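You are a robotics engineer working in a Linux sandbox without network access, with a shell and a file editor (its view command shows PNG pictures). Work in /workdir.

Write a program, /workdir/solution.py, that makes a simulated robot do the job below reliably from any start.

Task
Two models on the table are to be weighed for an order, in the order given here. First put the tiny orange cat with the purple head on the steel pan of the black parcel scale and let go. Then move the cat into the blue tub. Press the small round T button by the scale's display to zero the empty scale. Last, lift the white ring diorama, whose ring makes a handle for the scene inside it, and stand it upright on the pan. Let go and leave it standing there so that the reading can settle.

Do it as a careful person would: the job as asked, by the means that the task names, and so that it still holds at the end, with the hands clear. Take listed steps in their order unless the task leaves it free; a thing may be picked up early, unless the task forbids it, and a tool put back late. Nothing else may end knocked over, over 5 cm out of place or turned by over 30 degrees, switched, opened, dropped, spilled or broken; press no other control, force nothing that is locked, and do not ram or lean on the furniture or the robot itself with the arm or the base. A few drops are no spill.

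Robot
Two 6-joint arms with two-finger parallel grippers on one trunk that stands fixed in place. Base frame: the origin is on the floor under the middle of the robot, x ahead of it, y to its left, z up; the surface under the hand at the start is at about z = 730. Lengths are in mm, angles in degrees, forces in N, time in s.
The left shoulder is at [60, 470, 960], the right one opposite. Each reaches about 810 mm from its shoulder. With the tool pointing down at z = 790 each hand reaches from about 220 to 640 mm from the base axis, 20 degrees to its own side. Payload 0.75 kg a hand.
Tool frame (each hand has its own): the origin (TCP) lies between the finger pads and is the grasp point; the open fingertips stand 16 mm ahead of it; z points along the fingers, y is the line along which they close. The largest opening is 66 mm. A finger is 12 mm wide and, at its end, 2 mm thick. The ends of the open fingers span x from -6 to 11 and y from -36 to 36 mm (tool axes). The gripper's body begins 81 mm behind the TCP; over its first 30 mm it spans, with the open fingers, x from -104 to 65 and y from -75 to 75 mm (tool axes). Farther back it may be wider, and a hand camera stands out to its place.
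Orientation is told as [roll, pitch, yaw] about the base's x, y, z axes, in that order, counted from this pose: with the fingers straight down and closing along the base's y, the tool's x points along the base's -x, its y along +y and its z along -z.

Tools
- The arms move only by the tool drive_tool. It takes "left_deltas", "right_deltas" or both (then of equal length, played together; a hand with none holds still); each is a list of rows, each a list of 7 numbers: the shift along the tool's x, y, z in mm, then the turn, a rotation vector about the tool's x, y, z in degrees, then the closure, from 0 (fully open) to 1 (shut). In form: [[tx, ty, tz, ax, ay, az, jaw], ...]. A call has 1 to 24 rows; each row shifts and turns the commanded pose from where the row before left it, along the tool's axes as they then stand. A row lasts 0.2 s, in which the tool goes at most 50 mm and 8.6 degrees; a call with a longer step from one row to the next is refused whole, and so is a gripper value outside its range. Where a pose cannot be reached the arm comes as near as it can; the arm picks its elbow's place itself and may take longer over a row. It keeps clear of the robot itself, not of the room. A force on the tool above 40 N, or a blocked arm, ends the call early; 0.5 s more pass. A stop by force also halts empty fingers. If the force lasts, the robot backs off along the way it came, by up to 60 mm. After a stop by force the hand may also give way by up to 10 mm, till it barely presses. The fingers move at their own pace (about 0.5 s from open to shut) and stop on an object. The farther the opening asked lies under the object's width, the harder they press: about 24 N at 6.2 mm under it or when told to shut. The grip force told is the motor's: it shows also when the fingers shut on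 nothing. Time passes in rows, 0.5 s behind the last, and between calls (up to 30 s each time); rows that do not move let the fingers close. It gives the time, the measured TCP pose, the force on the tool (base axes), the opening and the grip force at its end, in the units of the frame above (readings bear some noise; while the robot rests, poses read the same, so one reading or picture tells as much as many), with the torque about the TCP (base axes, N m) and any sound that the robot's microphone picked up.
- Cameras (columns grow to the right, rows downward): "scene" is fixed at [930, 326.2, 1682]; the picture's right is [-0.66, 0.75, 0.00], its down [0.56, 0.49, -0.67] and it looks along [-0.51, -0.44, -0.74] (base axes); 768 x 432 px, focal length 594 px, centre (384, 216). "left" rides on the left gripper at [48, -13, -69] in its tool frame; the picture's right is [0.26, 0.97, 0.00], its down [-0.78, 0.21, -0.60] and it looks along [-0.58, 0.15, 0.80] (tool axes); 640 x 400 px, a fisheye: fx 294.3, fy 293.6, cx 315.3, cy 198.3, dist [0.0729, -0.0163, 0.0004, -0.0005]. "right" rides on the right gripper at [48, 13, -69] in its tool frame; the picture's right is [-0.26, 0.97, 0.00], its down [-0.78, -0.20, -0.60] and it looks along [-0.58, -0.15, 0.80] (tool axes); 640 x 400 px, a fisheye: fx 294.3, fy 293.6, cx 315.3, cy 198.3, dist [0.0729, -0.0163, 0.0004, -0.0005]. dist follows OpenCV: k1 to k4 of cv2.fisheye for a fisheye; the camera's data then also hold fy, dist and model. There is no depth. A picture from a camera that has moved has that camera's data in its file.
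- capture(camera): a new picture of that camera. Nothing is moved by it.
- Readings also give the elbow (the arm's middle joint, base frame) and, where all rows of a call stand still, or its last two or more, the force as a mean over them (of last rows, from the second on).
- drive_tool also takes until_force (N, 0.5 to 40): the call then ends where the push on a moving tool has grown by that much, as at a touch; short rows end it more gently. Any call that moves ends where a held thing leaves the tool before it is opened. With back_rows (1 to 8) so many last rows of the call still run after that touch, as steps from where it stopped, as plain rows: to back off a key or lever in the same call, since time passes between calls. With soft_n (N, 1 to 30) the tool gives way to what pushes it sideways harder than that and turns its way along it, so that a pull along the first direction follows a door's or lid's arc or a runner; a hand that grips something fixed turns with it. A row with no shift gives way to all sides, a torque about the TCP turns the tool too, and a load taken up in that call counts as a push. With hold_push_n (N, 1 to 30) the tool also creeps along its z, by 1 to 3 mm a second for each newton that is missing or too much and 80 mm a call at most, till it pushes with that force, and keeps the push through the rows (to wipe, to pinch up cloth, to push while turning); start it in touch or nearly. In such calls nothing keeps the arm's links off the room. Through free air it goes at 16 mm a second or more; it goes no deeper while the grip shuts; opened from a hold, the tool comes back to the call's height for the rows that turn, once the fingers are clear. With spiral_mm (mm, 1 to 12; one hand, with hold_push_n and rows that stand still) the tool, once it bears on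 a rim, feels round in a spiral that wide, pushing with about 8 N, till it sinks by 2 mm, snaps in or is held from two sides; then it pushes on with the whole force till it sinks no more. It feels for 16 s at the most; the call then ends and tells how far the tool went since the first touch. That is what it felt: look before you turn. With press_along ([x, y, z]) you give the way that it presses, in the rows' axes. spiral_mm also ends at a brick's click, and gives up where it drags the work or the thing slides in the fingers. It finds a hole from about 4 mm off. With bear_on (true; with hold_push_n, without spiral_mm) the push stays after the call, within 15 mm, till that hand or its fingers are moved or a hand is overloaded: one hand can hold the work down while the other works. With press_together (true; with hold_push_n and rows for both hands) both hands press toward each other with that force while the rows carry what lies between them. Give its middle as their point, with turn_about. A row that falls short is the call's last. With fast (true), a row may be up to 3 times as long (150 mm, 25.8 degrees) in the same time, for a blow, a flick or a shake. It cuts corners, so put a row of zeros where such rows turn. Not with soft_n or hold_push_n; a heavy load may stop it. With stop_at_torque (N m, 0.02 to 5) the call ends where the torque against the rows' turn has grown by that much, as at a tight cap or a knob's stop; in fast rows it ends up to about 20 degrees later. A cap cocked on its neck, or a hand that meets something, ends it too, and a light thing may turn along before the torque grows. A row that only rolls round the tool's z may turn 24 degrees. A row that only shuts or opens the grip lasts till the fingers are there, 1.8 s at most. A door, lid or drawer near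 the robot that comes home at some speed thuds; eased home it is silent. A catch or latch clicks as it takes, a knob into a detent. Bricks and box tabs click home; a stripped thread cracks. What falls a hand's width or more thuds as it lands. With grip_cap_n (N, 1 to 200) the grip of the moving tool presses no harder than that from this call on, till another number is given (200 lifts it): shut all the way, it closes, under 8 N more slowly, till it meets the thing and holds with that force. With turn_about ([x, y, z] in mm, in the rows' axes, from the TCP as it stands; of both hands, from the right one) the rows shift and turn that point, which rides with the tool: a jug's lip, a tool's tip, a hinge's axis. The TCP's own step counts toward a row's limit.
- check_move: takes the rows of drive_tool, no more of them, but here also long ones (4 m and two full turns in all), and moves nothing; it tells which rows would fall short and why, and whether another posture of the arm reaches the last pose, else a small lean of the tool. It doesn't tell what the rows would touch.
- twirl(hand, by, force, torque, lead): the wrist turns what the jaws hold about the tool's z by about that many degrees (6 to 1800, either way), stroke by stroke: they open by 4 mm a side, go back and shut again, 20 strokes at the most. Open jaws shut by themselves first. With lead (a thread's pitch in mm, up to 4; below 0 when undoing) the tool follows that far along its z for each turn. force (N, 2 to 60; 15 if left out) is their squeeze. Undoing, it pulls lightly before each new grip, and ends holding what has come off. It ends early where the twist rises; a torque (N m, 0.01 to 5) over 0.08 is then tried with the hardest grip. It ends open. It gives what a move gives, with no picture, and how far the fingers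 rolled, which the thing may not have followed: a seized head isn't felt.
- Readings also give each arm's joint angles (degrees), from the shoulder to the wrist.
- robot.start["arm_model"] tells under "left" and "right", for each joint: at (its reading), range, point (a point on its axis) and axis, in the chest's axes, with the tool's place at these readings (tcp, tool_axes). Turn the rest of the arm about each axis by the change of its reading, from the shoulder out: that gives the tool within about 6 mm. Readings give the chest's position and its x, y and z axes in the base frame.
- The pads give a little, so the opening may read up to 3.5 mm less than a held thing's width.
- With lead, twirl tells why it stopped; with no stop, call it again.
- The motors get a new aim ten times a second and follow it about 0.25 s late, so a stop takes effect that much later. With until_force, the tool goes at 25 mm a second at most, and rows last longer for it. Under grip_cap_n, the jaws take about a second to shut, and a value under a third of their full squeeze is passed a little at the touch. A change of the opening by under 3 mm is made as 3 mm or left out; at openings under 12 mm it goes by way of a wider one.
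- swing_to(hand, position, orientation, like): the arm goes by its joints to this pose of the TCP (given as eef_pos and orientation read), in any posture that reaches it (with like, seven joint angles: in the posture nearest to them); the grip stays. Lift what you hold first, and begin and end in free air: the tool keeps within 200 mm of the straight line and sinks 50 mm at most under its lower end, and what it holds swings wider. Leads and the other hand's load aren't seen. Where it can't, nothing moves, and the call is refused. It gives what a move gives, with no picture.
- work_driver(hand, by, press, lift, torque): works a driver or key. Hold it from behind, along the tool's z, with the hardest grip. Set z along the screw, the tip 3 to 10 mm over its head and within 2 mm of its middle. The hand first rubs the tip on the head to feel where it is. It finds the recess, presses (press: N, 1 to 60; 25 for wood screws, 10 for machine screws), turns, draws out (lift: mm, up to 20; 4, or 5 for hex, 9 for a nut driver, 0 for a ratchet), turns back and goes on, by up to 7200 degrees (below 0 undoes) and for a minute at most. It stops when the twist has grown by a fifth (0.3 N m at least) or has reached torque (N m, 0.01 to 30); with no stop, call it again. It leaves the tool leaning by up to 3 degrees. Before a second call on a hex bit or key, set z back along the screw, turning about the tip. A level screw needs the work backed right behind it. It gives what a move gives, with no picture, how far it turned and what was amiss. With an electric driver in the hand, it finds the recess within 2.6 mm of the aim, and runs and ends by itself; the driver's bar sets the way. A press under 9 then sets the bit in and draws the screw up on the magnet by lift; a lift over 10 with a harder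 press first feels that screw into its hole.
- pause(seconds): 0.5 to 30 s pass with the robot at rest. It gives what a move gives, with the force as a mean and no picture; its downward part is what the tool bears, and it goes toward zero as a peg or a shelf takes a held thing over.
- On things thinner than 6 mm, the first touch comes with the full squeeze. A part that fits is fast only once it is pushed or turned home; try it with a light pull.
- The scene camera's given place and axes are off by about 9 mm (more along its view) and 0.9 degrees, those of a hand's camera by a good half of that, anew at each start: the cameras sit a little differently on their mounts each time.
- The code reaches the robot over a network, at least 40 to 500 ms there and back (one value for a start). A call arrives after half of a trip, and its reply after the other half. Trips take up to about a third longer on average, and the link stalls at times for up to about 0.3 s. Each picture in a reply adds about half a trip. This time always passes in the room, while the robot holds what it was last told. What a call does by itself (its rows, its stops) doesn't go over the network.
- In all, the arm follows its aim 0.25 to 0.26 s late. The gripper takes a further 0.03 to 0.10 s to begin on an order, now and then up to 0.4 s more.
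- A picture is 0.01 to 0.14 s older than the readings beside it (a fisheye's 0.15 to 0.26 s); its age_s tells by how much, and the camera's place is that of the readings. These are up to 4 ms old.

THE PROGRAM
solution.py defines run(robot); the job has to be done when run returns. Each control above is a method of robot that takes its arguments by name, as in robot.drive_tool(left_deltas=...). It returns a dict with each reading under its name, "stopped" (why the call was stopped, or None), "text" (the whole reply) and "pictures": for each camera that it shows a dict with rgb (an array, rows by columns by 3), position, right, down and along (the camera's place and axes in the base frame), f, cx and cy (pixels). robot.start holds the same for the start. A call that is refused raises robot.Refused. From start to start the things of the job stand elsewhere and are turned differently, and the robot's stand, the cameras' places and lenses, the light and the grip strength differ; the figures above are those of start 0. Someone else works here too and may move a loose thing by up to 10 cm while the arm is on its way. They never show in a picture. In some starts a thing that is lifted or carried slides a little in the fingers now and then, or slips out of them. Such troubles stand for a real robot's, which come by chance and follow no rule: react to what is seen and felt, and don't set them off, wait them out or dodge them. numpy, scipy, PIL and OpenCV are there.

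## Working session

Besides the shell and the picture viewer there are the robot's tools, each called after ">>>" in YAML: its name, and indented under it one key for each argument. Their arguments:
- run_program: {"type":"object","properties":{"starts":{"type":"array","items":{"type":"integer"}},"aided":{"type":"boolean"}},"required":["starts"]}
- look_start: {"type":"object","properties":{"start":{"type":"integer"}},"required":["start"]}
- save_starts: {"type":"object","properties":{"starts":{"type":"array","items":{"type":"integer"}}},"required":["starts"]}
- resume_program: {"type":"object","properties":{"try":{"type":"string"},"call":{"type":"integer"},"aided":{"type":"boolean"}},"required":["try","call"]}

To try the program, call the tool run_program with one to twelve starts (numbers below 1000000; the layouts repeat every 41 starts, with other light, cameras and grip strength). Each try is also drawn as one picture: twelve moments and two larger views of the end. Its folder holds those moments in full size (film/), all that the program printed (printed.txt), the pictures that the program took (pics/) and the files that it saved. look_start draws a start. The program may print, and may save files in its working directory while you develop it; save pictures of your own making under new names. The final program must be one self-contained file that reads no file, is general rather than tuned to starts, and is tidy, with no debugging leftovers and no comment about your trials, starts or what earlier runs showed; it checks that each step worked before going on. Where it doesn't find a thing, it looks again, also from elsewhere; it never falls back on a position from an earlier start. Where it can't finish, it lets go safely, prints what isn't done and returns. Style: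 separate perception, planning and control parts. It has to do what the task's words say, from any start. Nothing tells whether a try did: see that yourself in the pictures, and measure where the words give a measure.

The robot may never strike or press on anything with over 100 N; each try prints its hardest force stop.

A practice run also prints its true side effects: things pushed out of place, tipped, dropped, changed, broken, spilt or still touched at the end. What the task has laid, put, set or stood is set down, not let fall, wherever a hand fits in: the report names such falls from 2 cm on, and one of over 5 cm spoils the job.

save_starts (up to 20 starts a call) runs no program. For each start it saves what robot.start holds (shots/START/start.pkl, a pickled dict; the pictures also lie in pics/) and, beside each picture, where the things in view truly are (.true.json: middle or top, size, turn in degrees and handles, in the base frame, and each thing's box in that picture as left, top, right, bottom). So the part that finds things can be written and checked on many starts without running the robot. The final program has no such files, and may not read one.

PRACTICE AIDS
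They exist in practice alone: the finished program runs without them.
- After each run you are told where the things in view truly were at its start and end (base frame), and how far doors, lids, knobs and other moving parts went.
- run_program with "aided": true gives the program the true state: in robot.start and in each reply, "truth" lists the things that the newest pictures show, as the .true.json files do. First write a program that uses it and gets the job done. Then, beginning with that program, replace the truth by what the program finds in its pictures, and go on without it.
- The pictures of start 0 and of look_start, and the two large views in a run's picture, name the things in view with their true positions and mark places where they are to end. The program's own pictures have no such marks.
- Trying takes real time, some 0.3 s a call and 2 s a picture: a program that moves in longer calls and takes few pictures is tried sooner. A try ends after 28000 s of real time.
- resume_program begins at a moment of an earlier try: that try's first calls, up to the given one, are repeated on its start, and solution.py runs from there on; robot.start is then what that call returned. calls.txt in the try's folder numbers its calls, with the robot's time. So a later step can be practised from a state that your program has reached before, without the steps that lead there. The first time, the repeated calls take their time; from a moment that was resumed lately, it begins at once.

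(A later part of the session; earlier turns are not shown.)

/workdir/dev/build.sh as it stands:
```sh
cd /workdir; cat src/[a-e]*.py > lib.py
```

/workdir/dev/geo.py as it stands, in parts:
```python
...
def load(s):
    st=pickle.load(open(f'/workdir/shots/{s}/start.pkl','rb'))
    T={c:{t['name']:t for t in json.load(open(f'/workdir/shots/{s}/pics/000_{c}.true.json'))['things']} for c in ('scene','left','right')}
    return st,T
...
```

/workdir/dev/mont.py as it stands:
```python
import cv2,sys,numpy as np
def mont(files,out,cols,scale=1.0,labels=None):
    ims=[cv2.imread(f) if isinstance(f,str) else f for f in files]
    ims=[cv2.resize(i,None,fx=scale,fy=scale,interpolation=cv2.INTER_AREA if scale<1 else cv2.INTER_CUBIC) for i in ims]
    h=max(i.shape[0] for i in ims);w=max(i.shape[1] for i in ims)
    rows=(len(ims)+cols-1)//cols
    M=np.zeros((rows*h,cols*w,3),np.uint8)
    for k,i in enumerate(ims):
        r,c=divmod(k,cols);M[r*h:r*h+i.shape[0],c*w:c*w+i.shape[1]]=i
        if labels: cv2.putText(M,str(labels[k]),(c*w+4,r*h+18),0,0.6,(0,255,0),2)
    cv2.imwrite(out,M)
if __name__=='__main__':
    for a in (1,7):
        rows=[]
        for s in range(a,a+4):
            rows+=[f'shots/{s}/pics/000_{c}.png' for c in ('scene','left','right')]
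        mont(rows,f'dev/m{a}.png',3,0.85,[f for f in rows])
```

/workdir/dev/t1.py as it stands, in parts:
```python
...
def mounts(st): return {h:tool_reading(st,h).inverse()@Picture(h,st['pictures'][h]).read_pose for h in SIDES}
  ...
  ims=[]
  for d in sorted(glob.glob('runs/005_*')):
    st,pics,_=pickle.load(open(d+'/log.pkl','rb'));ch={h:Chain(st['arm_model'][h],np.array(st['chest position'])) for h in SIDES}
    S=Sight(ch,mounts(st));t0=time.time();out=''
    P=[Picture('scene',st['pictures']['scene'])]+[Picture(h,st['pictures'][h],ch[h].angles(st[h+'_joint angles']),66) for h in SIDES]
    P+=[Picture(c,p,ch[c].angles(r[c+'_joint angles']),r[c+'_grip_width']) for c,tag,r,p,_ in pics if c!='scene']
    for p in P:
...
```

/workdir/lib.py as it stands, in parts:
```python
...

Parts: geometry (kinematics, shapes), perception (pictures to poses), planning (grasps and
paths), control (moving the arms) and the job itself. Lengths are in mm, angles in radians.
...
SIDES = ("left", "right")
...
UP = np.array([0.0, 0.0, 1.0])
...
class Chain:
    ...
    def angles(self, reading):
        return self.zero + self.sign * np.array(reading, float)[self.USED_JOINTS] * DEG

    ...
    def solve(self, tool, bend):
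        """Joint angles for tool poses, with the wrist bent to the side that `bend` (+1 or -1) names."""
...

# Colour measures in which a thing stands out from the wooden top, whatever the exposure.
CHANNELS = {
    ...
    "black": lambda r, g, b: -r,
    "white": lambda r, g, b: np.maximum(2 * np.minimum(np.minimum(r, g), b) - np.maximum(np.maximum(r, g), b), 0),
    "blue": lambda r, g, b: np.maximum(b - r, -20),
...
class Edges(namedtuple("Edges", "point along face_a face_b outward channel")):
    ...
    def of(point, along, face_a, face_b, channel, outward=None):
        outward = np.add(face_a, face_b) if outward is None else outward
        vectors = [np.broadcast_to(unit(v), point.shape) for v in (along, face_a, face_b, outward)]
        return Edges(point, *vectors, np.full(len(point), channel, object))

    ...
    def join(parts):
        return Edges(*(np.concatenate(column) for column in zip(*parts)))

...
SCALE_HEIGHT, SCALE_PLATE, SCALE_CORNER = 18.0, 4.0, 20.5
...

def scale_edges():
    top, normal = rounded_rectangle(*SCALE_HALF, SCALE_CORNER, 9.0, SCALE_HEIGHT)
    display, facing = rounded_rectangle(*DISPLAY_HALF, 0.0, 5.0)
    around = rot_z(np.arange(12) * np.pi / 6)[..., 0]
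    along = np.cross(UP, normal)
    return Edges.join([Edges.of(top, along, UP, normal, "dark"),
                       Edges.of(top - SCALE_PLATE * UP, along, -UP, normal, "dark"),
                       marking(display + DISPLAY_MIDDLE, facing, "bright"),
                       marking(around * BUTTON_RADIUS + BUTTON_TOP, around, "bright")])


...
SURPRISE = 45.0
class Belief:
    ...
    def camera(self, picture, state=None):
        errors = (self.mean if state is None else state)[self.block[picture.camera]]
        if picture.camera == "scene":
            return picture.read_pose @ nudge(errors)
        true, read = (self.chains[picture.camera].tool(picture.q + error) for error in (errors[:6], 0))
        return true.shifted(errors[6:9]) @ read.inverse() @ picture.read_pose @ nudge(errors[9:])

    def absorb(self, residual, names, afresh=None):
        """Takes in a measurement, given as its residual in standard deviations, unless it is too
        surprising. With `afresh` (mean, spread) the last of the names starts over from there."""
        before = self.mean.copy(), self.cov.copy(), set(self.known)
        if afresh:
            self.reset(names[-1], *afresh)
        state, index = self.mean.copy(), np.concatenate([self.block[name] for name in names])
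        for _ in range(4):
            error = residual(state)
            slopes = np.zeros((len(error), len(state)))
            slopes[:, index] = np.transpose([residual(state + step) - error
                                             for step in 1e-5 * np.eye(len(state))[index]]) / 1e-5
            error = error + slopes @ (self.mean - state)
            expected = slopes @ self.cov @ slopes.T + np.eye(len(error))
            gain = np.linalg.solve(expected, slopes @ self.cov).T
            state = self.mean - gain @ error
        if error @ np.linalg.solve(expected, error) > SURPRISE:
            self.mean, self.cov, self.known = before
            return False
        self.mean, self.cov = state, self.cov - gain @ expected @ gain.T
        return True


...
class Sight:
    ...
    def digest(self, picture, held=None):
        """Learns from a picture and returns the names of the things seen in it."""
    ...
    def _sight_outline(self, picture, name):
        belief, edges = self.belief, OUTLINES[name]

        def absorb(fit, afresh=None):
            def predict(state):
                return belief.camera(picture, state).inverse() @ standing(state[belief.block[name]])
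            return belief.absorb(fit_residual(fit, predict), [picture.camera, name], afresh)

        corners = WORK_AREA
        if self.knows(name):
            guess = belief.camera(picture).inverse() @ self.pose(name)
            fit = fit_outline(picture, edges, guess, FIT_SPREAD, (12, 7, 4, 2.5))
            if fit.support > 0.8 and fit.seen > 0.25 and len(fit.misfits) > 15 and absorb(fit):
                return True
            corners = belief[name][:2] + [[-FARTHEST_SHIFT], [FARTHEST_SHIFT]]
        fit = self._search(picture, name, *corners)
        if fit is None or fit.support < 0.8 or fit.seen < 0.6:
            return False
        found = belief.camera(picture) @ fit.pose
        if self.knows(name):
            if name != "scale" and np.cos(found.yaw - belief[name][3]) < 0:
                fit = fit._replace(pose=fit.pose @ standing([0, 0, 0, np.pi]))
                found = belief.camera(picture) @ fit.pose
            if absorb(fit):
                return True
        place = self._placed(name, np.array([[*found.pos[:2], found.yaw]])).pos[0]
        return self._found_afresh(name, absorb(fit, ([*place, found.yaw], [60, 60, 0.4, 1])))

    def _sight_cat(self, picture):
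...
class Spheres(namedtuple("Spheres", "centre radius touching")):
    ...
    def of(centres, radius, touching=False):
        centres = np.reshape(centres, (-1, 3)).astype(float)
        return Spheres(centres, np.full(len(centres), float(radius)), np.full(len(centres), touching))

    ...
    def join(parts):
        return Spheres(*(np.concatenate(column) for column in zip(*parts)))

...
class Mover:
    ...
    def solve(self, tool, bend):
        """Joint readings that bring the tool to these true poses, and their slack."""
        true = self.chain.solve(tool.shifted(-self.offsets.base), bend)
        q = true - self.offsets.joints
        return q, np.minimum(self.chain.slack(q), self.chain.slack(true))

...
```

View /workdir/dev/a.png

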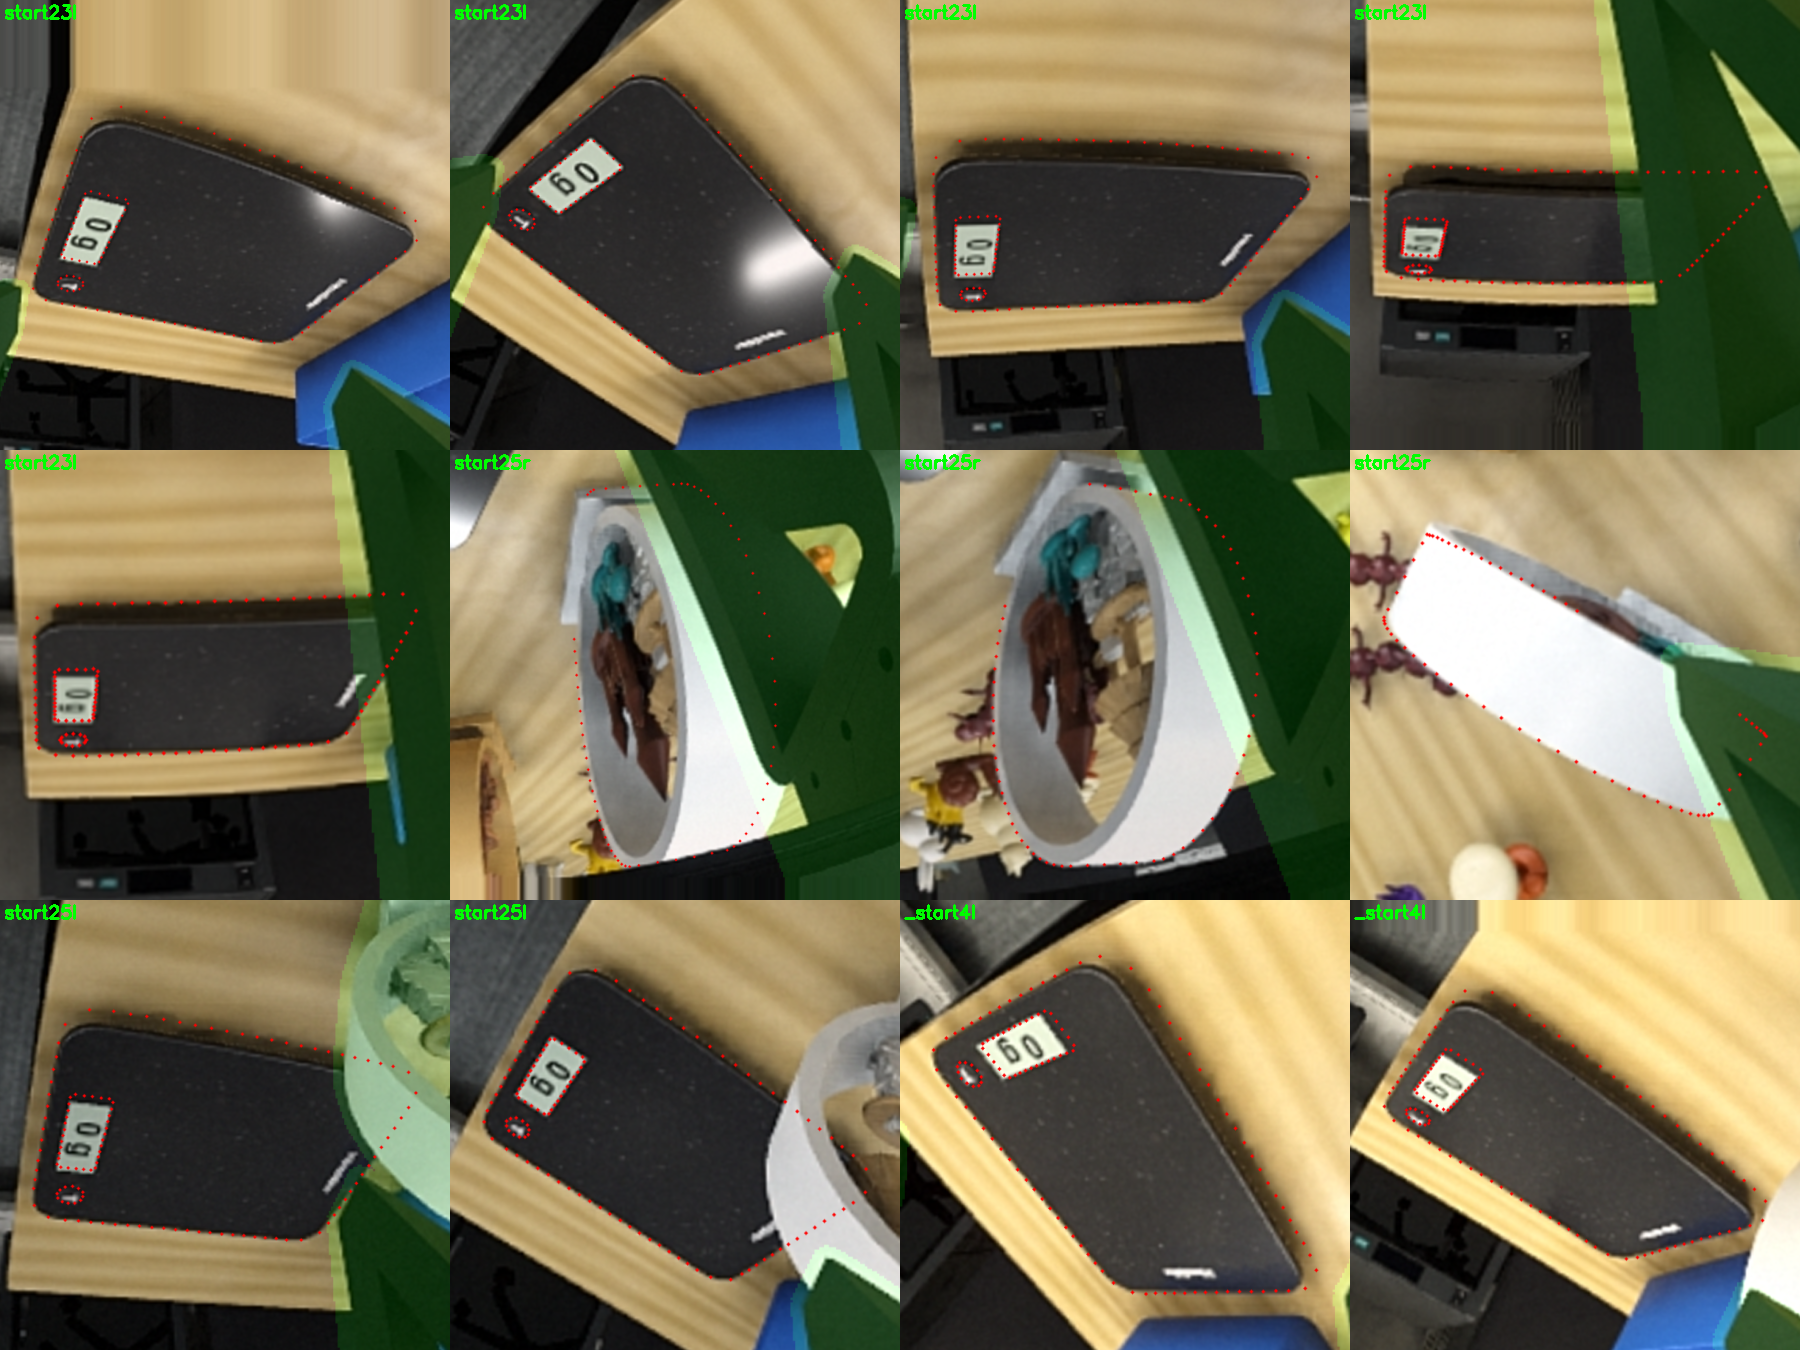

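```bash
cd /workdir && python - <<'E'
p='src/b_pictures.py';s=open(p).read()
s=s.replace('''# Colour measures in which''','''def whiteness(r, g, b):
    dimmest, brightest = np.minimum(np.minimum(r, g), b), np.maximum(np.maximum(r, g), b)
    return 1.8 * np.minimum(dimmest, 100) * dimmest / (brightest + 1) + 0.4 * dimmest


# Colour measures in which''')
s=s.replace('''lambda r, g, b: np.maximum(2 * np.minimum(np.minimum(r, g), b) - np.maximum(np.maximum(r, g), b), 0),''','whiteness,')
s=s.replace('''def scale_edges():
''','''def scale_edges():
    """The plate's lower edge is used only from nearly above: from the side it merges with its shadow."""
''')
s=s.replace('''Edges.of(top - SCALE_PLATE * UP, along, -UP, normal, "dark")''','''Edges.of(top - SCALE_PLATE * UP, along, normal - 0.3 * UP, normal, "dark")''')
open(p,'w').write(s)
p='src/c_perception.py';s=open(p).read()
s=s.replace('''            if absorb(fit):
                return True
        place =''','''            if absorb(fit):
                return True
            if fit.support < 0.9 and np.linalg.norm(found.pos - belief[name][:3]) < 20:
                return False
        place =''')
open(p,'w').write(s)
E
bash dev/build.sh; cat > dev/t3.py <<'E'
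import sys,pickle,glob,time;sys.path[:0]=['dev','.']
from t1 import *
src=open('lib.py').read().replace("        if error @ np.linalg.solve(expected, error) > SURPRISE:","        CHI.append((names[-1],bool(afresh),error @ np.linalg.solve(expected, error)))\n        if error @ np.linalg.solve(expected, error) > SURPRISE:")
ns={'CHI':[]};exec(src,ns)
for d in sorted(glob.glob('runs/005_*')):
    st,pics,_=pickle.load(open(d+'/log.pkl','rb'));ch={h:ns['Chain'](st['arm_model'][h],np.array(st['chest position'])) for h in SIDES}
    S=ns['Sight'](ch,mounts(st));Pic=ns['Picture'];out=''
    P=[Pic('scene',st['pictures']['scene'])]+[Pic(h,st['pictures'][h],ch[h].angles(st[h+'_joint angles']),66) for h in SIDES]
    P+=[Pic(c,p,ch[c].angles(r[c+'_joint angles']),r[c+'_grip_width']) for c,tag,r,p,_ in pics if c!='scene']
    for p in P:
        seen=S.digest(p);out+=' '+p.camera[0]+':'+''.join(n[0].upper() if len(S.sightings[n])==1 else n[0] for n in seen)
    print(d[-7:],out)
for k in('scale','ring','tub','cat','left','right'):
    v=np.array([c for n,a,c in ns['CHI'] if n==k and not a]);print(k,len(v),np.percentile(v,[25,50,75,90,95,100]))
E
OMP_NUM_THREADS=1 python dev/t3.py
```

```text
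_start0  s:TC l:SRc r:srt l: l: l: l: r:rtc r:rtc r:rtc r:rtc r:st r:s r:sc r:srt r:s r:sr r:sc r:src r:s r:t r:t l:srt l:srt l:srt l:srt l:srt l:srt l:rs l:sr l:srt
start17  s:SRTC l:sc r:st l: l: l: l: r:t r:t r:t r:t r:sr r:s r:t r:t r:srt r:s r: r: r:s r:rt r:sr r:st r:t r:t l:srtc l:st l:srt l:sr l:srt l:rts l:rt l:srt l:stc
start23  s:SRTC l:rtsc r:st l: l: l: l: r:rt r:rt r:rt r:rt r:s r:sr r: r:st r:st r:st r:r r:st r:stc r:rt r:srt r:rt r:t r:rt l:srt l:sr l:srt l:srt l:st l:srt l:sc l:sc l:sc l:tc l:src
start25  s:RTC l:Src r:st l: l: l: l: r:rt r:rt r:rt r:rt r:srt r:stc r:rt r:st r:srtc r:srt r:srt r:s r:srt r:sr r:rt r:r r:t r:rt l:srt l:rtsc l:sr l:srt l:srt l:sr l:srtc l:srt l:rt
_start4  s:RTC l:rc r:St l: l: l: l: r:t r:rt r:rt r:t r:srt r:srt r:stc r:rtc r:srt r:s r:t r:srtc r:r r:t r:srtc l:srtc l:srt l:srt l:st l:st l:st l:rts l:srTc l:r
_start9  s:TSC l:Rsc r:ts l: l: l: l: r:rt r:rt r:rt r:rt r:rc r:srtc r:rc r:src r:sr r:srtc r:s r:srt r:rc r:st r:rc r:rtc r:rt r:st l:srt l:srt l:srt l:srt l:srt l:srt l:srt l:r l:srt l:src l:c l:rc l:c l:c
scale 108 [ 1.6  2.6  4.3  5.9  7.4 17.3]
ring 115 [  3.3   5.4   8.6  13.2  28.3 537.3]
tub 125 [ 3.3  6.1 11.3 19.  23.6 62.2]
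cat 44 [ 0.3  0.8  2.   3.6  4.6 10.2]
left 18 [0.2 0.4 2.  4.  5.1 7.3]
right 18 [0.5 0.9 2.4 3.3 4.3 8.1]
```

```bash
cd /workdir && ls -la . src dev && wc -l src/*.py && cat dev/build.sh && cat src/a_geometry.py
```

```text
.:
total 104
drwxr-xr-x  8 agent agent  4096 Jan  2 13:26 .
drwxr-xr-x 22 root  root   4096 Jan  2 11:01 ..
drwxr-xr-x  2 agent agent  4096 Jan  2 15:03 dev
-rw-r--r--  1 agent agent 57634 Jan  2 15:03 lib.py
drwxr-xr-x  2 agent agent  4096 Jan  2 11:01 pics
drwxr-xr-x 12 agent agent  4096 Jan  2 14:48 runs
drwxr-xr-x 62 agent agent  4096 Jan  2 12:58 shots
-rw-r--r--  1 agent agent  8434 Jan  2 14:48 solution.py
drwxr-xr-x  2 agent agent  4096 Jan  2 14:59 src
drwxr-xr-x  3 agent agent  4096 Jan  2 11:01 start0

dev:
total 830828
drwxr-xr-x 2 agent agent      4096 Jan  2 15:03 .
drwxr-xr-x 8 agent agent      4096 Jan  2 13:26 ..
-rw-r--r-- 1 agent agent 630862064 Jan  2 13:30 D.pkl
-rw-r--r-- 1 agent agent    106129 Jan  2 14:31 L.pkl
-rw-r--r-- 1 agent agent      1169 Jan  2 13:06 X0.pkl
-rw-r--r-- 1 agent agent   2748123 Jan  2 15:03 a.png
-rw-r--r-- 1 agent agent   1027635 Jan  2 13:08 b.png
-rw-r--r-- 1 agent agent        40 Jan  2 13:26 build.sh
-rw-r--r-- 1 agent agent       757 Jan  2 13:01 c1.py
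-rw-r--r-- 1 agent agent       495 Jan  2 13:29 c10.py
-rw-r--r-- 1 agent agent       921 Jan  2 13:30 c11.py
-rw-r--r-- 1 agent agent      2249 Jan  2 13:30 c12.py
-rw-r--r-- 1 agent agent       494 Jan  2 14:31 c13.py
-rw-r--r-- 1 agent agent      1507 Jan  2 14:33 c14.py
-rw-r--r-- 1 agent agent      1250 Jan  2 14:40 c15.py
-rw-r--r-- 1 agent agent       556 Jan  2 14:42 c16.py
-rw-r--r-- 1 agent agent       321 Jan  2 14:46 c17.py
-rw-r--r-- 1 agent agent      1214 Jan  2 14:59 c18.py
-rw-r--r-- 1 agent agent      3198 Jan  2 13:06 c2.py
-rw-r--r-- 1 agent agent      1406 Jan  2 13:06 c3.py
-rw-r--r-- 1 agent agent      1851 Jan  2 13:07 c4.py
-rw-r--r-- 1 agent agent       566 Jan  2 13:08 c5.py
-rw-r--r-- 1 agent agent      1062 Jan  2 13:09 c6.py
-rw-r--r-- 1 agent agent      3469 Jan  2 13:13 c7.py
-rw-r--r-- 1 agent agent      3599 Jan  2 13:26 c8.py
-rw-r--r-- 1 agent agent      2369 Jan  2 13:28 c9.py
-rw-r--r-- 1 agent agent      4101 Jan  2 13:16 collect.py
-rw-r--r-- 1 agent agent       899 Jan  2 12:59 crop.py
-rw-r--r-- 1 agent agent      2320 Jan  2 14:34 exp1.py
-rw-r--r-- 1 agent agent      1522 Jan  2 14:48 exp2.py
-rw-r--r-- 1 agent agent      2460 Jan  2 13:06 geo.py
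-rw-r--r-- 1 agent agent      1284 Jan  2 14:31 lay.py
-rw-r--r-- 1 agent agent   3901419 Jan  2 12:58 m1.png
-rw-r--r-- 1 agent agent   3953039 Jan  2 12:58 m7.png
-rw-r--r-- 1 agent agent       847 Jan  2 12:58 mont.py
-rw-r--r-- 1 agent agent      2585 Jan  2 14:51 p1.py
-rw-r--r-- 1 agent agent      1662 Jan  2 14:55 p2.py
-rw-r--r-- 1 agent agent       659 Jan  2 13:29 show.py
-rw-r--r-- 1 agent agent 207999046 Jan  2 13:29 sight.pkl
-rw-r--r-- 1 agent agent      2068 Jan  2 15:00 t1.py
-rw-r--r-- 1 agent agent      1396 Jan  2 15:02 t2.py
-rw-r--r-- 1 agent agent      1151 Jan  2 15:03 t3.py
-rw-r--r-- 1 agent agent       857 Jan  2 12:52 tab.py

src:
total 68
drwxr-xr-x 2 agent agent  4096 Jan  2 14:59 .
drwxr-xr-x 8 agent agent  4096 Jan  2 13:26 ..
-rw-r--r-- 1 agent agent  7016 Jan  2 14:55 a_geometry.py
-rw-r--r-- 1 agent agent 14855 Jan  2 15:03 b_pictures.py
-rw-r--r-- 1 agent agent 19532 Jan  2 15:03 c_perception.py
-rw-r--r-- 1 agent agent 16231 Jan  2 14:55 d_planning.py
  184 src/a_geometry.py
  307 src/b_pictures.py
  393 src/c_perception.py
  336 src/d_planning.py
 1220 total
cd /workdir; cat src/[a-e]*.py > lib.py
"""Weigh two models: cat onto the scale, cat into the tub, zero the scale, ring onto the scale.

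Parts: geometry (kinematics, shapes), perception (pictures to poses), planning (grasps and
paths), control (moving the arms) and the job itself. Lengths are in mm, angles in radians.
"""
import itertools
from collections import namedtuple

import cv2
import numpy as np
from scipy import ndimage
from scipy.optimize import least_squares
from scipy.sparse.csgraph import dijkstra
from scipy.spatial.transform import Rotation

# ======================================================================================
# Geometry
# ======================================================================================

SIDES = ("left", "right")
DEG = np.pi / 180
UP = np.array([0.0, 0.0, 1.0])
TOOL_DOWN = np.diag([-1.0, 1.0, -1.0])
TABLE_Z = 730.0
FULL_OPENING = 66.0


def rot_about(axis, angle):
    """Rotation matrices about coordinate axis 0, 1 or 2, for an array of angles."""
    angle = np.asarray(angle, float)
    i, j = (axis + 1) % 3, (axis + 2) % 3
    rot = np.zeros(angle.shape + (3, 3))
    rot[..., axis, axis] = 1
    rot[..., i, i] = rot[..., j, j] = np.cos(angle)
    rot[..., j, i] = np.sin(angle)
    rot[..., i, j] = -np.sin(angle)
    return rot


def rot_y(angle):
    return rot_about(1, angle)


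def rot_z(angle):
    return rot_about(2, angle)


def rot_of_vector(vector):
    return Rotation.from_rotvec(vector).as_matrix()


def vector_of_rot(rot):
    return Rotation.from_matrix(rot).as_rotvec()


def nearest_rotation(matrix):
    u, _, vt = np.linalg.svd(matrix)
    return u @ vt


def unit(vectors):
    vectors = np.asarray(vectors, float)
    return vectors / (np.linalg.norm(vectors, axis=-1, keepdims=True) + 1e-12)


def wrap(angle, period=2 * np.pi):
    return (angle + period / 2) % period - period / 2


def grid_of(*axes):
    """All combinations of the given values, one combination a row."""
    return np.stack(np.meshgrid(*axes, indexing="ij"), -1).reshape(-1, len(axes)).astype(float)


class Pose(namedtuple("Pose", "rot pos")):
    """A rigid placement, or an array of them."""

    def __matmul__(self, other):
        return Pose(self.rot @ other.rot, (self.rot @ other.pos[..., None])[..., 0] + self.pos)

    def inverse(self):
        back = np.swapaxes(self.rot, -1, -2)
        return Pose(back, -(back @ self.pos[..., None])[..., 0])

    def apply(self, points):
        return points @ np.swapaxes(self.rot, -1, -2) + self.pos[..., None, :]

    def shifted(self, offset):
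        return Pose(self.rot, self.pos + offset)

    def backed(self, distance):
        """The pose drawn back along its own z."""
        return self.shifted(-distance * self.rot[..., 2])

    def pick(self, index):
        return Pose(self.rot[index], self.pos[index])

    @property
    def yaw(self):
        return np.arctan2(self.rot[..., 1, 0], self.rot[..., 0, 0])


def standing(place):
    """The pose of an upright thing from (x, y, z, yaw)."""
    place = np.asarray(place, float)
    return Pose(rot_z(place[..., 3]), place[..., :3])


def nudge(six):
    """A pose from a rotation vector and a shift."""
    return Pose(rot_of_vector(six[:3]), np.asarray(six[3:], float))


def tool_reading(reply, side):
    turn = Rotation.from_euler("xyz", reply[side + "_orientation"], degrees=True)
    return Pose(turn.as_matrix() @ TOOL_DOWN, np.array(reply[side + "_eef_pos"], float))


class Chain:
    """Kinematics of one arm: waist, shoulder, elbow, forearm roll, wrist pitch, wrist roll."""

    USED_JOINTS = [0, 1, 3, 4, 5, 6]
    LIMIT_MARGIN = 5 * DEG
    LEAST_ELBOW_BEND = 15 * DEG
    WRIST_BEND = (8 * DEG, 110 * DEG)

    def __init__(self, model, chest):
        point, axis, at, span = (np.array(model[key], float)[self.USED_JOINTS]
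                                 for key in ("point", "axis", "at", "range"))
        tool = Pose(nearest_rotation(np.array(model["tool_axes"]).T), np.array(model["tcp"]) + chest)
        self.shoulder = point[1] + chest
        self.upper = np.linalg.norm(point[2] - point[1])
        self.fore = np.linalg.norm(point[4] - point[2])
        self.hand = np.linalg.norm(tool.pos - chest - point[4])
        q = self.solve(tool, 1)
        self.sign = np.sign((self.joint_axes(q) * axis).sum(1))
        self.zero = q - self.sign * at * DEG
        ends = np.sort(self.zero[:, None] + self.sign[:, None] * span * DEG, axis=1)
        self.low, self.high = ends[:, 0] + self.LIMIT_MARGIN, ends[:, 1] - self.LIMIT_MARGIN
        self.low[2], self.high[4] = self.LEAST_ELBOW_BEND, self.WRIST_BEND[1]

    def angles(self, reading):
        return self.zero + self.sign * np.array(reading, float)[self.USED_JOINTS] * DEG

    def links(self, q):
        """Poses of the forearm (at the elbow), the wrist link (at the wrist) and the tool."""
        waist = rot_z(q[..., 0])
        elbow = self.shoulder + self.upper * (waist @ rot_y(q[..., 1]))[..., 2]
        fore = waist @ rot_y(q[..., 1] + q[..., 2]) @ rot_z(q[..., 3])
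        wrist = elbow + self.fore * fore[..., 2]
        bent = fore @ rot_y(q[..., 4])
        tool = Pose(bent @ rot_z(q[..., 5]), wrist + self.hand * bent[..., 2])
        return Pose(fore, elbow), Pose(bent, wrist), tool

    def tool(self, q):
        return self.links(q)[2]

    def joint_axes(self, q):
        fore, bent, _ = self.links(q)
        level = rot_z(q[0])[:, 1]
        return np.array([UP, level, level, fore.rot[:, 2], fore.rot[:, 1], bent.rot[:, 2]])

    def levers(self, q, point):
        """How a point that rides with the tool moves per radian of each joint (6 x 3)."""
        fore, bent, _ = self.links(q)
        origins = np.array([self.shoulder, self.shoulder, fore.pos, bent.pos, bent.pos, bent.pos])
        return np.cross(self.joint_axes(q), point - origins)

    def solve(self, tool, bend):
        """Joint angles for tool poses, with the wrist bent to the side that `bend` (+1 or -1) names."""
        reach = tool.pos - self.hand * tool.rot[..., 2] - self.shoulder
        waist = np.arctan2(reach[..., 1], reach[..., 0])
        cosine = ((reach ** 2).sum(-1) - self.upper ** 2 - self.fore ** 2) / (2 * self.upper * self.fore)
        elbow = np.arccos(np.clip(cosine, -1, 1))
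        shoulder = (np.arctan2(np.hypot(reach[..., 0], reach[..., 1]), reach[..., 2])
                    - np.arctan2(self.fore * np.sin(elbow), self.upper + self.fore * np.cos(elbow)))
        rest = np.swapaxes(rot_z(waist) @ rot_y(shoulder + elbow), -1, -2) @ tool.rot
        return np.stack([waist, shoulder, elbow, np.arctan2(bend * rest[..., 1, 2], bend * rest[..., 0, 2]),
                         bend * np.arccos(np.clip(rest[..., 2, 2], -1, 1)),
                         np.arctan2(bend * rest[..., 2, 1], -bend * rest[..., 2, 0])], -1)

    def slack(self, q):
        """How far the joints are from their limits and from a straight wrist (below 0: no good)."""
        return np.minimum(np.minimum(q - self.low, self.high - q).min(-1), np.abs(q[..., 4]) - self.WRIST_BEND[0])
```

```bash
cd /workdir && cat src/b_pictures.py
```

```text
# ======================================================================================
# Perception: pictures and the outlines of the things
# ======================================================================================

def whiteness(r, g, b):
    dimmest, brightest = np.minimum(np.minimum(r, g), b), np.maximum(np.maximum(r, g), b)
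    return 1.8 * np.minimum(dimmest, 100) * dimmest / (brightest + 1) + 0.4 * dimmest


# Colour measures in which a thing stands out from the wooden top, whatever the exposure.
CHANNELS = {
    "dark": lambda r, g, b: b - 2 * r,
    "bright": lambda r, g, b: g,
    "black": lambda r, g, b: -r,
    "white": whiteness,
    "blue": lambda r, g, b: np.maximum(b - r, -20),
}


class Picture:
    """One picture with its lens, the camera's pose as read and, on a hand, the arm's state."""

    def __init__(self, camera, data, q=None, opening=None):
        self.camera, self.q, self.opening = camera, q, opening
        self.rgb = np.asarray(data["rgb"])
        axes = np.stack([data["right"], data["down"], data["along"]], 1)
        self.read_pose = Pose(nearest_rotation(axes), np.array(data["position"], float))
        self.focal = np.array([data["f"], data.get("fy", data["f"])])
        self.centre = np.array([data["cx"], data["cy"]])
        self.fisheye = np.array(data["dist"]) if data.get("model") == "fisheye" else None
        self.hidden = np.zeros(self.rgb.shape[:2], np.uint8)
        self._channels = {}

    def channel(self, name):
        if name not in self._channels:
            smooth = cv2.GaussianBlur(self.rgb.astype(np.float32), (0, 0), 0.7)
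            self._channels[name] = CHANNELS[name](*cv2.split(smooth))
        return self._channels[name]

    def _stretch(self, angle):
        return 1 + np.polyval(np.append(self.fisheye[::-1], 0), angle ** 2)

    def project(self, points):
        """Pixels of points that are given in the camera's frame."""
        side = np.hypot(points[..., 0], points[..., 1]) + 1e-9
        if self.fisheye is None:
            gain = 1 / np.maximum(points[..., 2], 1e-3)
        else:
            angle = np.minimum(np.arctan2(side, points[..., 2]), 1.5)
            gain = angle * self._stretch(angle) / side
        return points[..., :2] * gain[..., None] * self.focal + self.centre

    def rays(self, pixels):
        """Unit directions in the camera's frame."""
        flat = (np.asarray(pixels, float) - self.centre) / self.focal
        radius = np.linalg.norm(flat, axis=-1, keepdims=True) + 1e-9
        angle = np.arctan(radius)
        if self.fisheye is not None:
            for _ in range(10):
                angle = radius / self._stretch(angle)
        return np.concatenate([flat / radius * np.sin(angle), np.cos(angle)], -1)

    def nearest(self, image, pixels):
        col = np.clip(pixels[..., 0] + 0.5, 0, image.shape[1] - 1).astype(int)
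        row = np.clip(pixels[..., 1] + 0.5, 0, image.shape[0] - 1).astype(int)
        return image[row, col]

    def inside(self, pixels):
        size = np.array(self.rgb.shape[1::-1])
        framed = ((pixels > 2) & (pixels < size - 3)).all(-1)
        if self.fisheye is not None:
            framed &= np.linalg.norm(pixels - self.centre, axis=-1) < 0.53 * size[0]
        return framed

    def shows(self, pixels):
        return self.inside(pixels) & (self.nearest(self.hidden, pixels) == 0)

    def hide(self, points, grow=3):
        """Marks the part of the picture that a convex body covers (points in the camera's frame)."""
        hull = cv2.convexHull(np.clip(self.project(points), -5000, 5000).astype(np.int32))
        cv2.fillConvexPoly(self.hidden, hull, 1)
        cv2.polylines(self.hidden, [hull], True, 1, 2 * grow + 1)


class Edges(namedtuple("Edges", "point along face_a face_b outward channel")):
    """Points on a thing's edges. An edge shows as an outline where just one of its faces is seen;
    there its colour measure drops in the outward direction."""

    @staticmethod
    def of(point, along, face_a, face_b, channel, outward=None):
        outward = np.add(face_a, face_b) if outward is None else outward
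        vectors = [np.broadcast_to(unit(v), point.shape) for v in (along, face_a, face_b, outward)]
        return Edges(point, *vectors, np.full(len(point), channel, object))

    @staticmethod
    def join(parts):
        return Edges(*(np.concatenate(column) for column in zip(*parts)))

    def pick(self, index):
        return Edges(*(column[index] for column in self))

    def on_outline(self, eye):
        """Which points lie on the outline, for eyes (..., 3) in the thing's frame."""
        sees = [eye @ face.T > (self.point * face).sum(1) for face in (self.face_a, self.face_b)]
        return sees[0] != sees[1]


def rounded_rectangle(half_x, half_y, radius, spacing, z=0.0):
    """Points on a level rounded rectangle, and their outward normals."""
    points, normals = [], []
    for quarter, (ahead, aside) in enumerate([(half_x, half_y), (half_y, half_x)] * 2):
        count = max(2, round(2 * (aside - radius) / spacing))
        run = (np.arange(count) + 0.5) / count * 2 - 1
        bend = np.array([22.5, 67.5] if radius else []) * DEG
        corner = np.stack([np.cos(bend), np.sin(bend), 0 * bend], 1)
        turn = rot_z(quarter * np.pi / 2)
        points += [grid_of([ahead], run * (aside - radius), [z]) @ turn.T,
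                   (corner * radius + [ahead - radius, aside - radius, z]) @ turn.T]
        normals += [np.tile(turn[:, 0], (count, 1)), corner @ turn.T]
    return np.vstack(points), np.vstack(normals)


def marking(points, normals, channel):
    """The border of something printed on a level face."""
    return Edges.of(points, np.cross(UP, normals), UP, -UP, channel, normals)


# The scale's frame: origin on the table under its middle, x from the display to the far end.
SCALE_HALF = np.array([110.0, 85.0])
SCALE_HEIGHT, SCALE_PLATE, SCALE_CORNER = 18.0, 4.0, 20.5
PAN_MIDDLE = np.array([18.0, 0.0, SCALE_HEIGHT])
PAN_HALF = np.array([70.0, 73.0])
DISPLAY_MIDDLE = np.array([-86.0, 0.0, 20.0])
DISPLAY_HALF = np.array([12.3, 30.3])
BUTTON_TOP = np.array([-86.0, -55.0, 21.0])
BUTTON_RADIUS = 8.7

# The ring's frame: origin on the table under its middle, y along its axis.
RING_RADIUS, RING_HALF_WIDTH, RING_WALL = 95.0, 22.0, 8.0
RING_MIDDLE = np.array([0.0, 0.0, 103.0])
RING_FOOT_HALF = np.array([55.0, 32.0, 4.0])

# The tub's frame: origin on the table under its middle, y along its length.
TUB_HALF = np.array([90.0, 125.0])
TUB_HEIGHT, TUB_TAPER, TUB_CORNER, TUB_FLOOR = 80.0, 8.0, 14.0, 3.0

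# A finger, in the tool's frame: its tip edge and how its sides flare with the distance from the tip.
FINGER_TIP_Z = 16.0
FINGER_TIP_X = (-0.6, 9.15)
FINGER_FLARE_X = (-0.363, 0.2)
FINGER_TIP_THICKNESS = 2.15
FINGER_FLARE_Y = (0.1, 0.433)


def scale_edges():
    """The plate's lower edge is used only from nearly above: from the side it merges with its shadow."""
    top, normal = rounded_rectangle(*SCALE_HALF, SCALE_CORNER, 9.0, SCALE_HEIGHT)
    display, facing = rounded_rectangle(*DISPLAY_HALF, 0.0, 5.0)
    around = rot_z(np.arange(12) * np.pi / 6)[..., 0]
    along = np.cross(UP, normal)
    return Edges.join([Edges.of(top, along, UP, normal, "dark"),
                       Edges.of(top - SCALE_PLATE * UP, along, normal - 0.3 * UP, normal, "dark"),
                       marking(display + DISPLAY_MIDDLE, facing, "bright"),
                       marking(around * BUTTON_RADIUS + BUTTON_TOP, around, "bright")])


def ring_edges():
    step, axis = 5 * DEG, np.array([0.0, 1.0, 0.0])
    angle = np.arange(-140 * DEG, 141 * DEG, step)
    radial, before, after = (rot_y(angle + shift)[..., 2] for shift in (0, -step / 2, step / 2))
    band = RING_MIDDLE + RING_RADIUS * radial
    rims = [Edges.of(band + side * RING_HALF_WIDTH * axis, np.cross(axis, radial), radial, side * axis, "white")
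            for side in (-1, 1)]
    horizons = [Edges.of(band + across * RING_HALF_WIDTH * axis, axis, before, after, "white")
                for across in np.linspace(-0.8, 0.8, 5)]
    return Edges.join(rims + horizons)


def tub_edges():
    top, normal = rounded_rectangle(*TUB_HALF, TUB_CORNER, 12.0, TUB_HEIGHT)
    wall, along = normal * TUB_HEIGHT - UP * TUB_TAPER, np.cross(UP, normal)
    return Edges.join([Edges.of(top, along, UP, unit(wall), "blue"),
                       Edges.of(top - TUB_HEIGHT * UP - TUB_TAPER * normal, along, -UP, unit(wall), "blue")])


def finger_line(side, opening, depth, front, outer):
    """Points on one of a finger's four long edges, at these distances from its tip."""
    depth = np.asarray(depth, float)
    across = opening / 2 + outer * FINGER_TIP_THICKNESS + FINGER_FLARE_Y[outer] * depth
    return np.stack([FINGER_TIP_X[front] + FINGER_FLARE_X[front] * depth, side * across, FINGER_TIP_Z - depth], -1)


def finger_hulls(opening):
    """Convex pieces that make up the two fingers, each as points along its edges."""
    hulls = []
    for side in (-1, 1):
        hulls.append(np.vstack([finger_line(side, opening, np.linspace(0, 90, 10), front, outer)
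                                for front in (0, 1) for outer in (0, 1)]))
        knuckle = grid_of([5, 27], [6, 20, 34], [-29, -45, -70])
        hulls.append((knuckle + [0, opening / 2, 0]) * [1, side, 1])
    return hulls


def finger_edges(opening):
    """The fingers' outline as a hand's own camera sees it."""
    parts, to_camera = [], np.array([1.0, 0.0, -1.0])
    for side in (-1, 1):
        ends = [finger_line(side, opening, 0, front, 0) for front in (0, 1)]
        lines = [(np.linspace(*ends, 7)[1:-1], [0, -side, 1]),
                 (finger_line(side, opening, np.linspace(3, 50, 14), 0, 0), [-1, -side, 0]),
                 (finger_line(side, opening, np.linspace(3, 36, 12), 1, 1), [1, 0.3 * side, 0.3])]
        parts += [Edges.of(line, line[-1] - line[0], to_camera, -to_camera, "black", outward)
                  for line, outward in lines]
    return Edges.join(parts)


# ======================================================================================
# Perception: fitting an outline to a picture
# ======================================================================================

Match = namedtuple("Match", "point pixel normal found")


def match_edges(picture, edges, pose, reach, least_step=25.0):
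    """Looks across each outline point, `reach` pixels either way, for the step in its colour measure."""
    edges = edges.pick(edges.on_outline(pose.inverse().pos))
    pixel, ahead, beside = (picture.project(pose.apply(edges.point + 0.1 * shift))
                            for shift in (0, edges.along, edges.outward))
    normal = unit((ahead - pixel)[:, ::-1] * [1, -1])
    normal *= np.where(((beside - pixel) * normal).sum(1) < 0, -1, 1)[:, None]
    offsets = np.arange(-reach - 1.5, reach + 1.6, 0.25)
    probes = pixel[:, None] + normal[:, None] * offsets[:, None]
    profile = np.zeros(probes.shape[:2])
    for name in set(edges.channel):
        rows = edges.channel == name
        profile[rows] = ndimage.map_coordinates(picture.channel(name), probes[rows].T[::-1], order=1, mode="nearest").T
    step = (profile[:, :-10] - profile[:, 10:]) * picture.shows(probes[:, 5:-5])
    best = (step * (1 - 0.3 * (offsets[5:-5] / reach) ** 2)).argmax(1)
    found = (step[np.arange(len(best)), best] > least_step) & (best > 0) & (best < step.shape[1] - 1)
    seen = picture.shows(pixel)
    return Match(edges.point[seen], (pixel + normal * offsets[best + 5, None])[seen], normal[seen], found[seen])


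def misfit(picture, match, pose):
    return ((picture.project(pose.apply(match.point)) - match.pixel) * match.normal).sum(1)


def misfit_slopes(picture, match, pose):
    """How the misfits change with a small turn and shift in the camera's frame."""
    points = pose.apply(match.point)
    moved = picture.project(points[:, None] + 0.01 * np.eye(3)) - picture.project(points)[:, None]
    gradient = (moved * match.normal[:, None]).sum(2) / 0.01
    return np.hstack([np.cross(points, gradient), gradient])


Fit = namedtuple("Fit", "pose support seen slopes misfits")


def fit_outline(picture, edges, guess, spread, reaches):
    """Refines a thing's pose in the camera's frame. `spread` says how far it may turn and shift
    about its own origin. The support is the share of the outline in view that the picture confirms."""
    pose = guess
    for reach in reaches:
        match = match_edges(picture, edges, pose, reach)
        width = max(reach / 4, 0.6)
        for _ in range(4):
            error = misfit(picture, match, pose)
            weight = match.found / np.sqrt(1 + (error / width) ** 2) / width
            lever = np.cross(pose.pos, pose.rot.T).T
            own = np.block([[pose.rot, np.zeros((3, 3))], [lever, pose.rot]])
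            away = guess.inverse() @ pose
            system = np.vstack([misfit_slopes(picture, match, pose) @ own * weight[:, None], np.diag(1 / spread)])
            target = np.concatenate([error * weight, np.append(vector_of_rot(away.rot), away.pos) / spread])
            pose = pose @ nudge(-np.linalg.lstsq(system, target, rcond=None)[0])
    error = misfit(picture, match, pose)
    good = match.found & (np.abs(error) < 1.3)
    whole = max(edges.on_outline(pose.inverse().pos).sum(), 1)
    return Fit(pose, good.sum() / max(len(good), 1), len(good) / whole,
               misfit_slopes(picture, match, pose)[good], error[good])


def outline_score(picture, edges, poses, probe):
    """For many poses: how well the colour drops from `probe` mm inside the outline to as far outside."""
    active = edges.on_outline(poses.inverse().pos)
    inner, outer = (picture.project(poses.apply(edges.point + side * probe * edges.outward)) for side in (-1, 1))
    step = np.zeros(active.shape)
    for name in set(edges.channel):
        cols, image = edges.channel == name, picture.channel(name)
        step[:, cols] = picture.nearest(image, inner[:, cols]) - picture.nearest(image, outer[:, cols])
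    usable = active & picture.shows(inner) & picture.shows(outer)
    merit = np.clip(step / 50, -0.5, 1) - 0.25
    return (merit * usable).sum(1) / np.maximum(active.sum(1), 1)


def search_outline(picture, edges, poses, probe, keep):
    """The best few of many poses in the camera's frame, no two of them alike."""
    scores = np.concatenate([outline_score(picture, edges, poses.pick(slice(i, i + 3000)), probe)
                             for i in range(0, len(poses.pos), 3000)] + [np.zeros(0)])
    best = []
    while len(best) < keep and scores.size and scores.max() > 0.03:
        top = poses.pick(scores.argmax())
        best.append(top)
        alike = np.abs((poses.rot[:, :, 0] * top.rot[:, 0]).sum(1)) > np.cos(25 * DEG)
        scores[alike & (np.linalg.norm(poses.pos - top.pos, axis=1) < 30)] = 0
    return best
```

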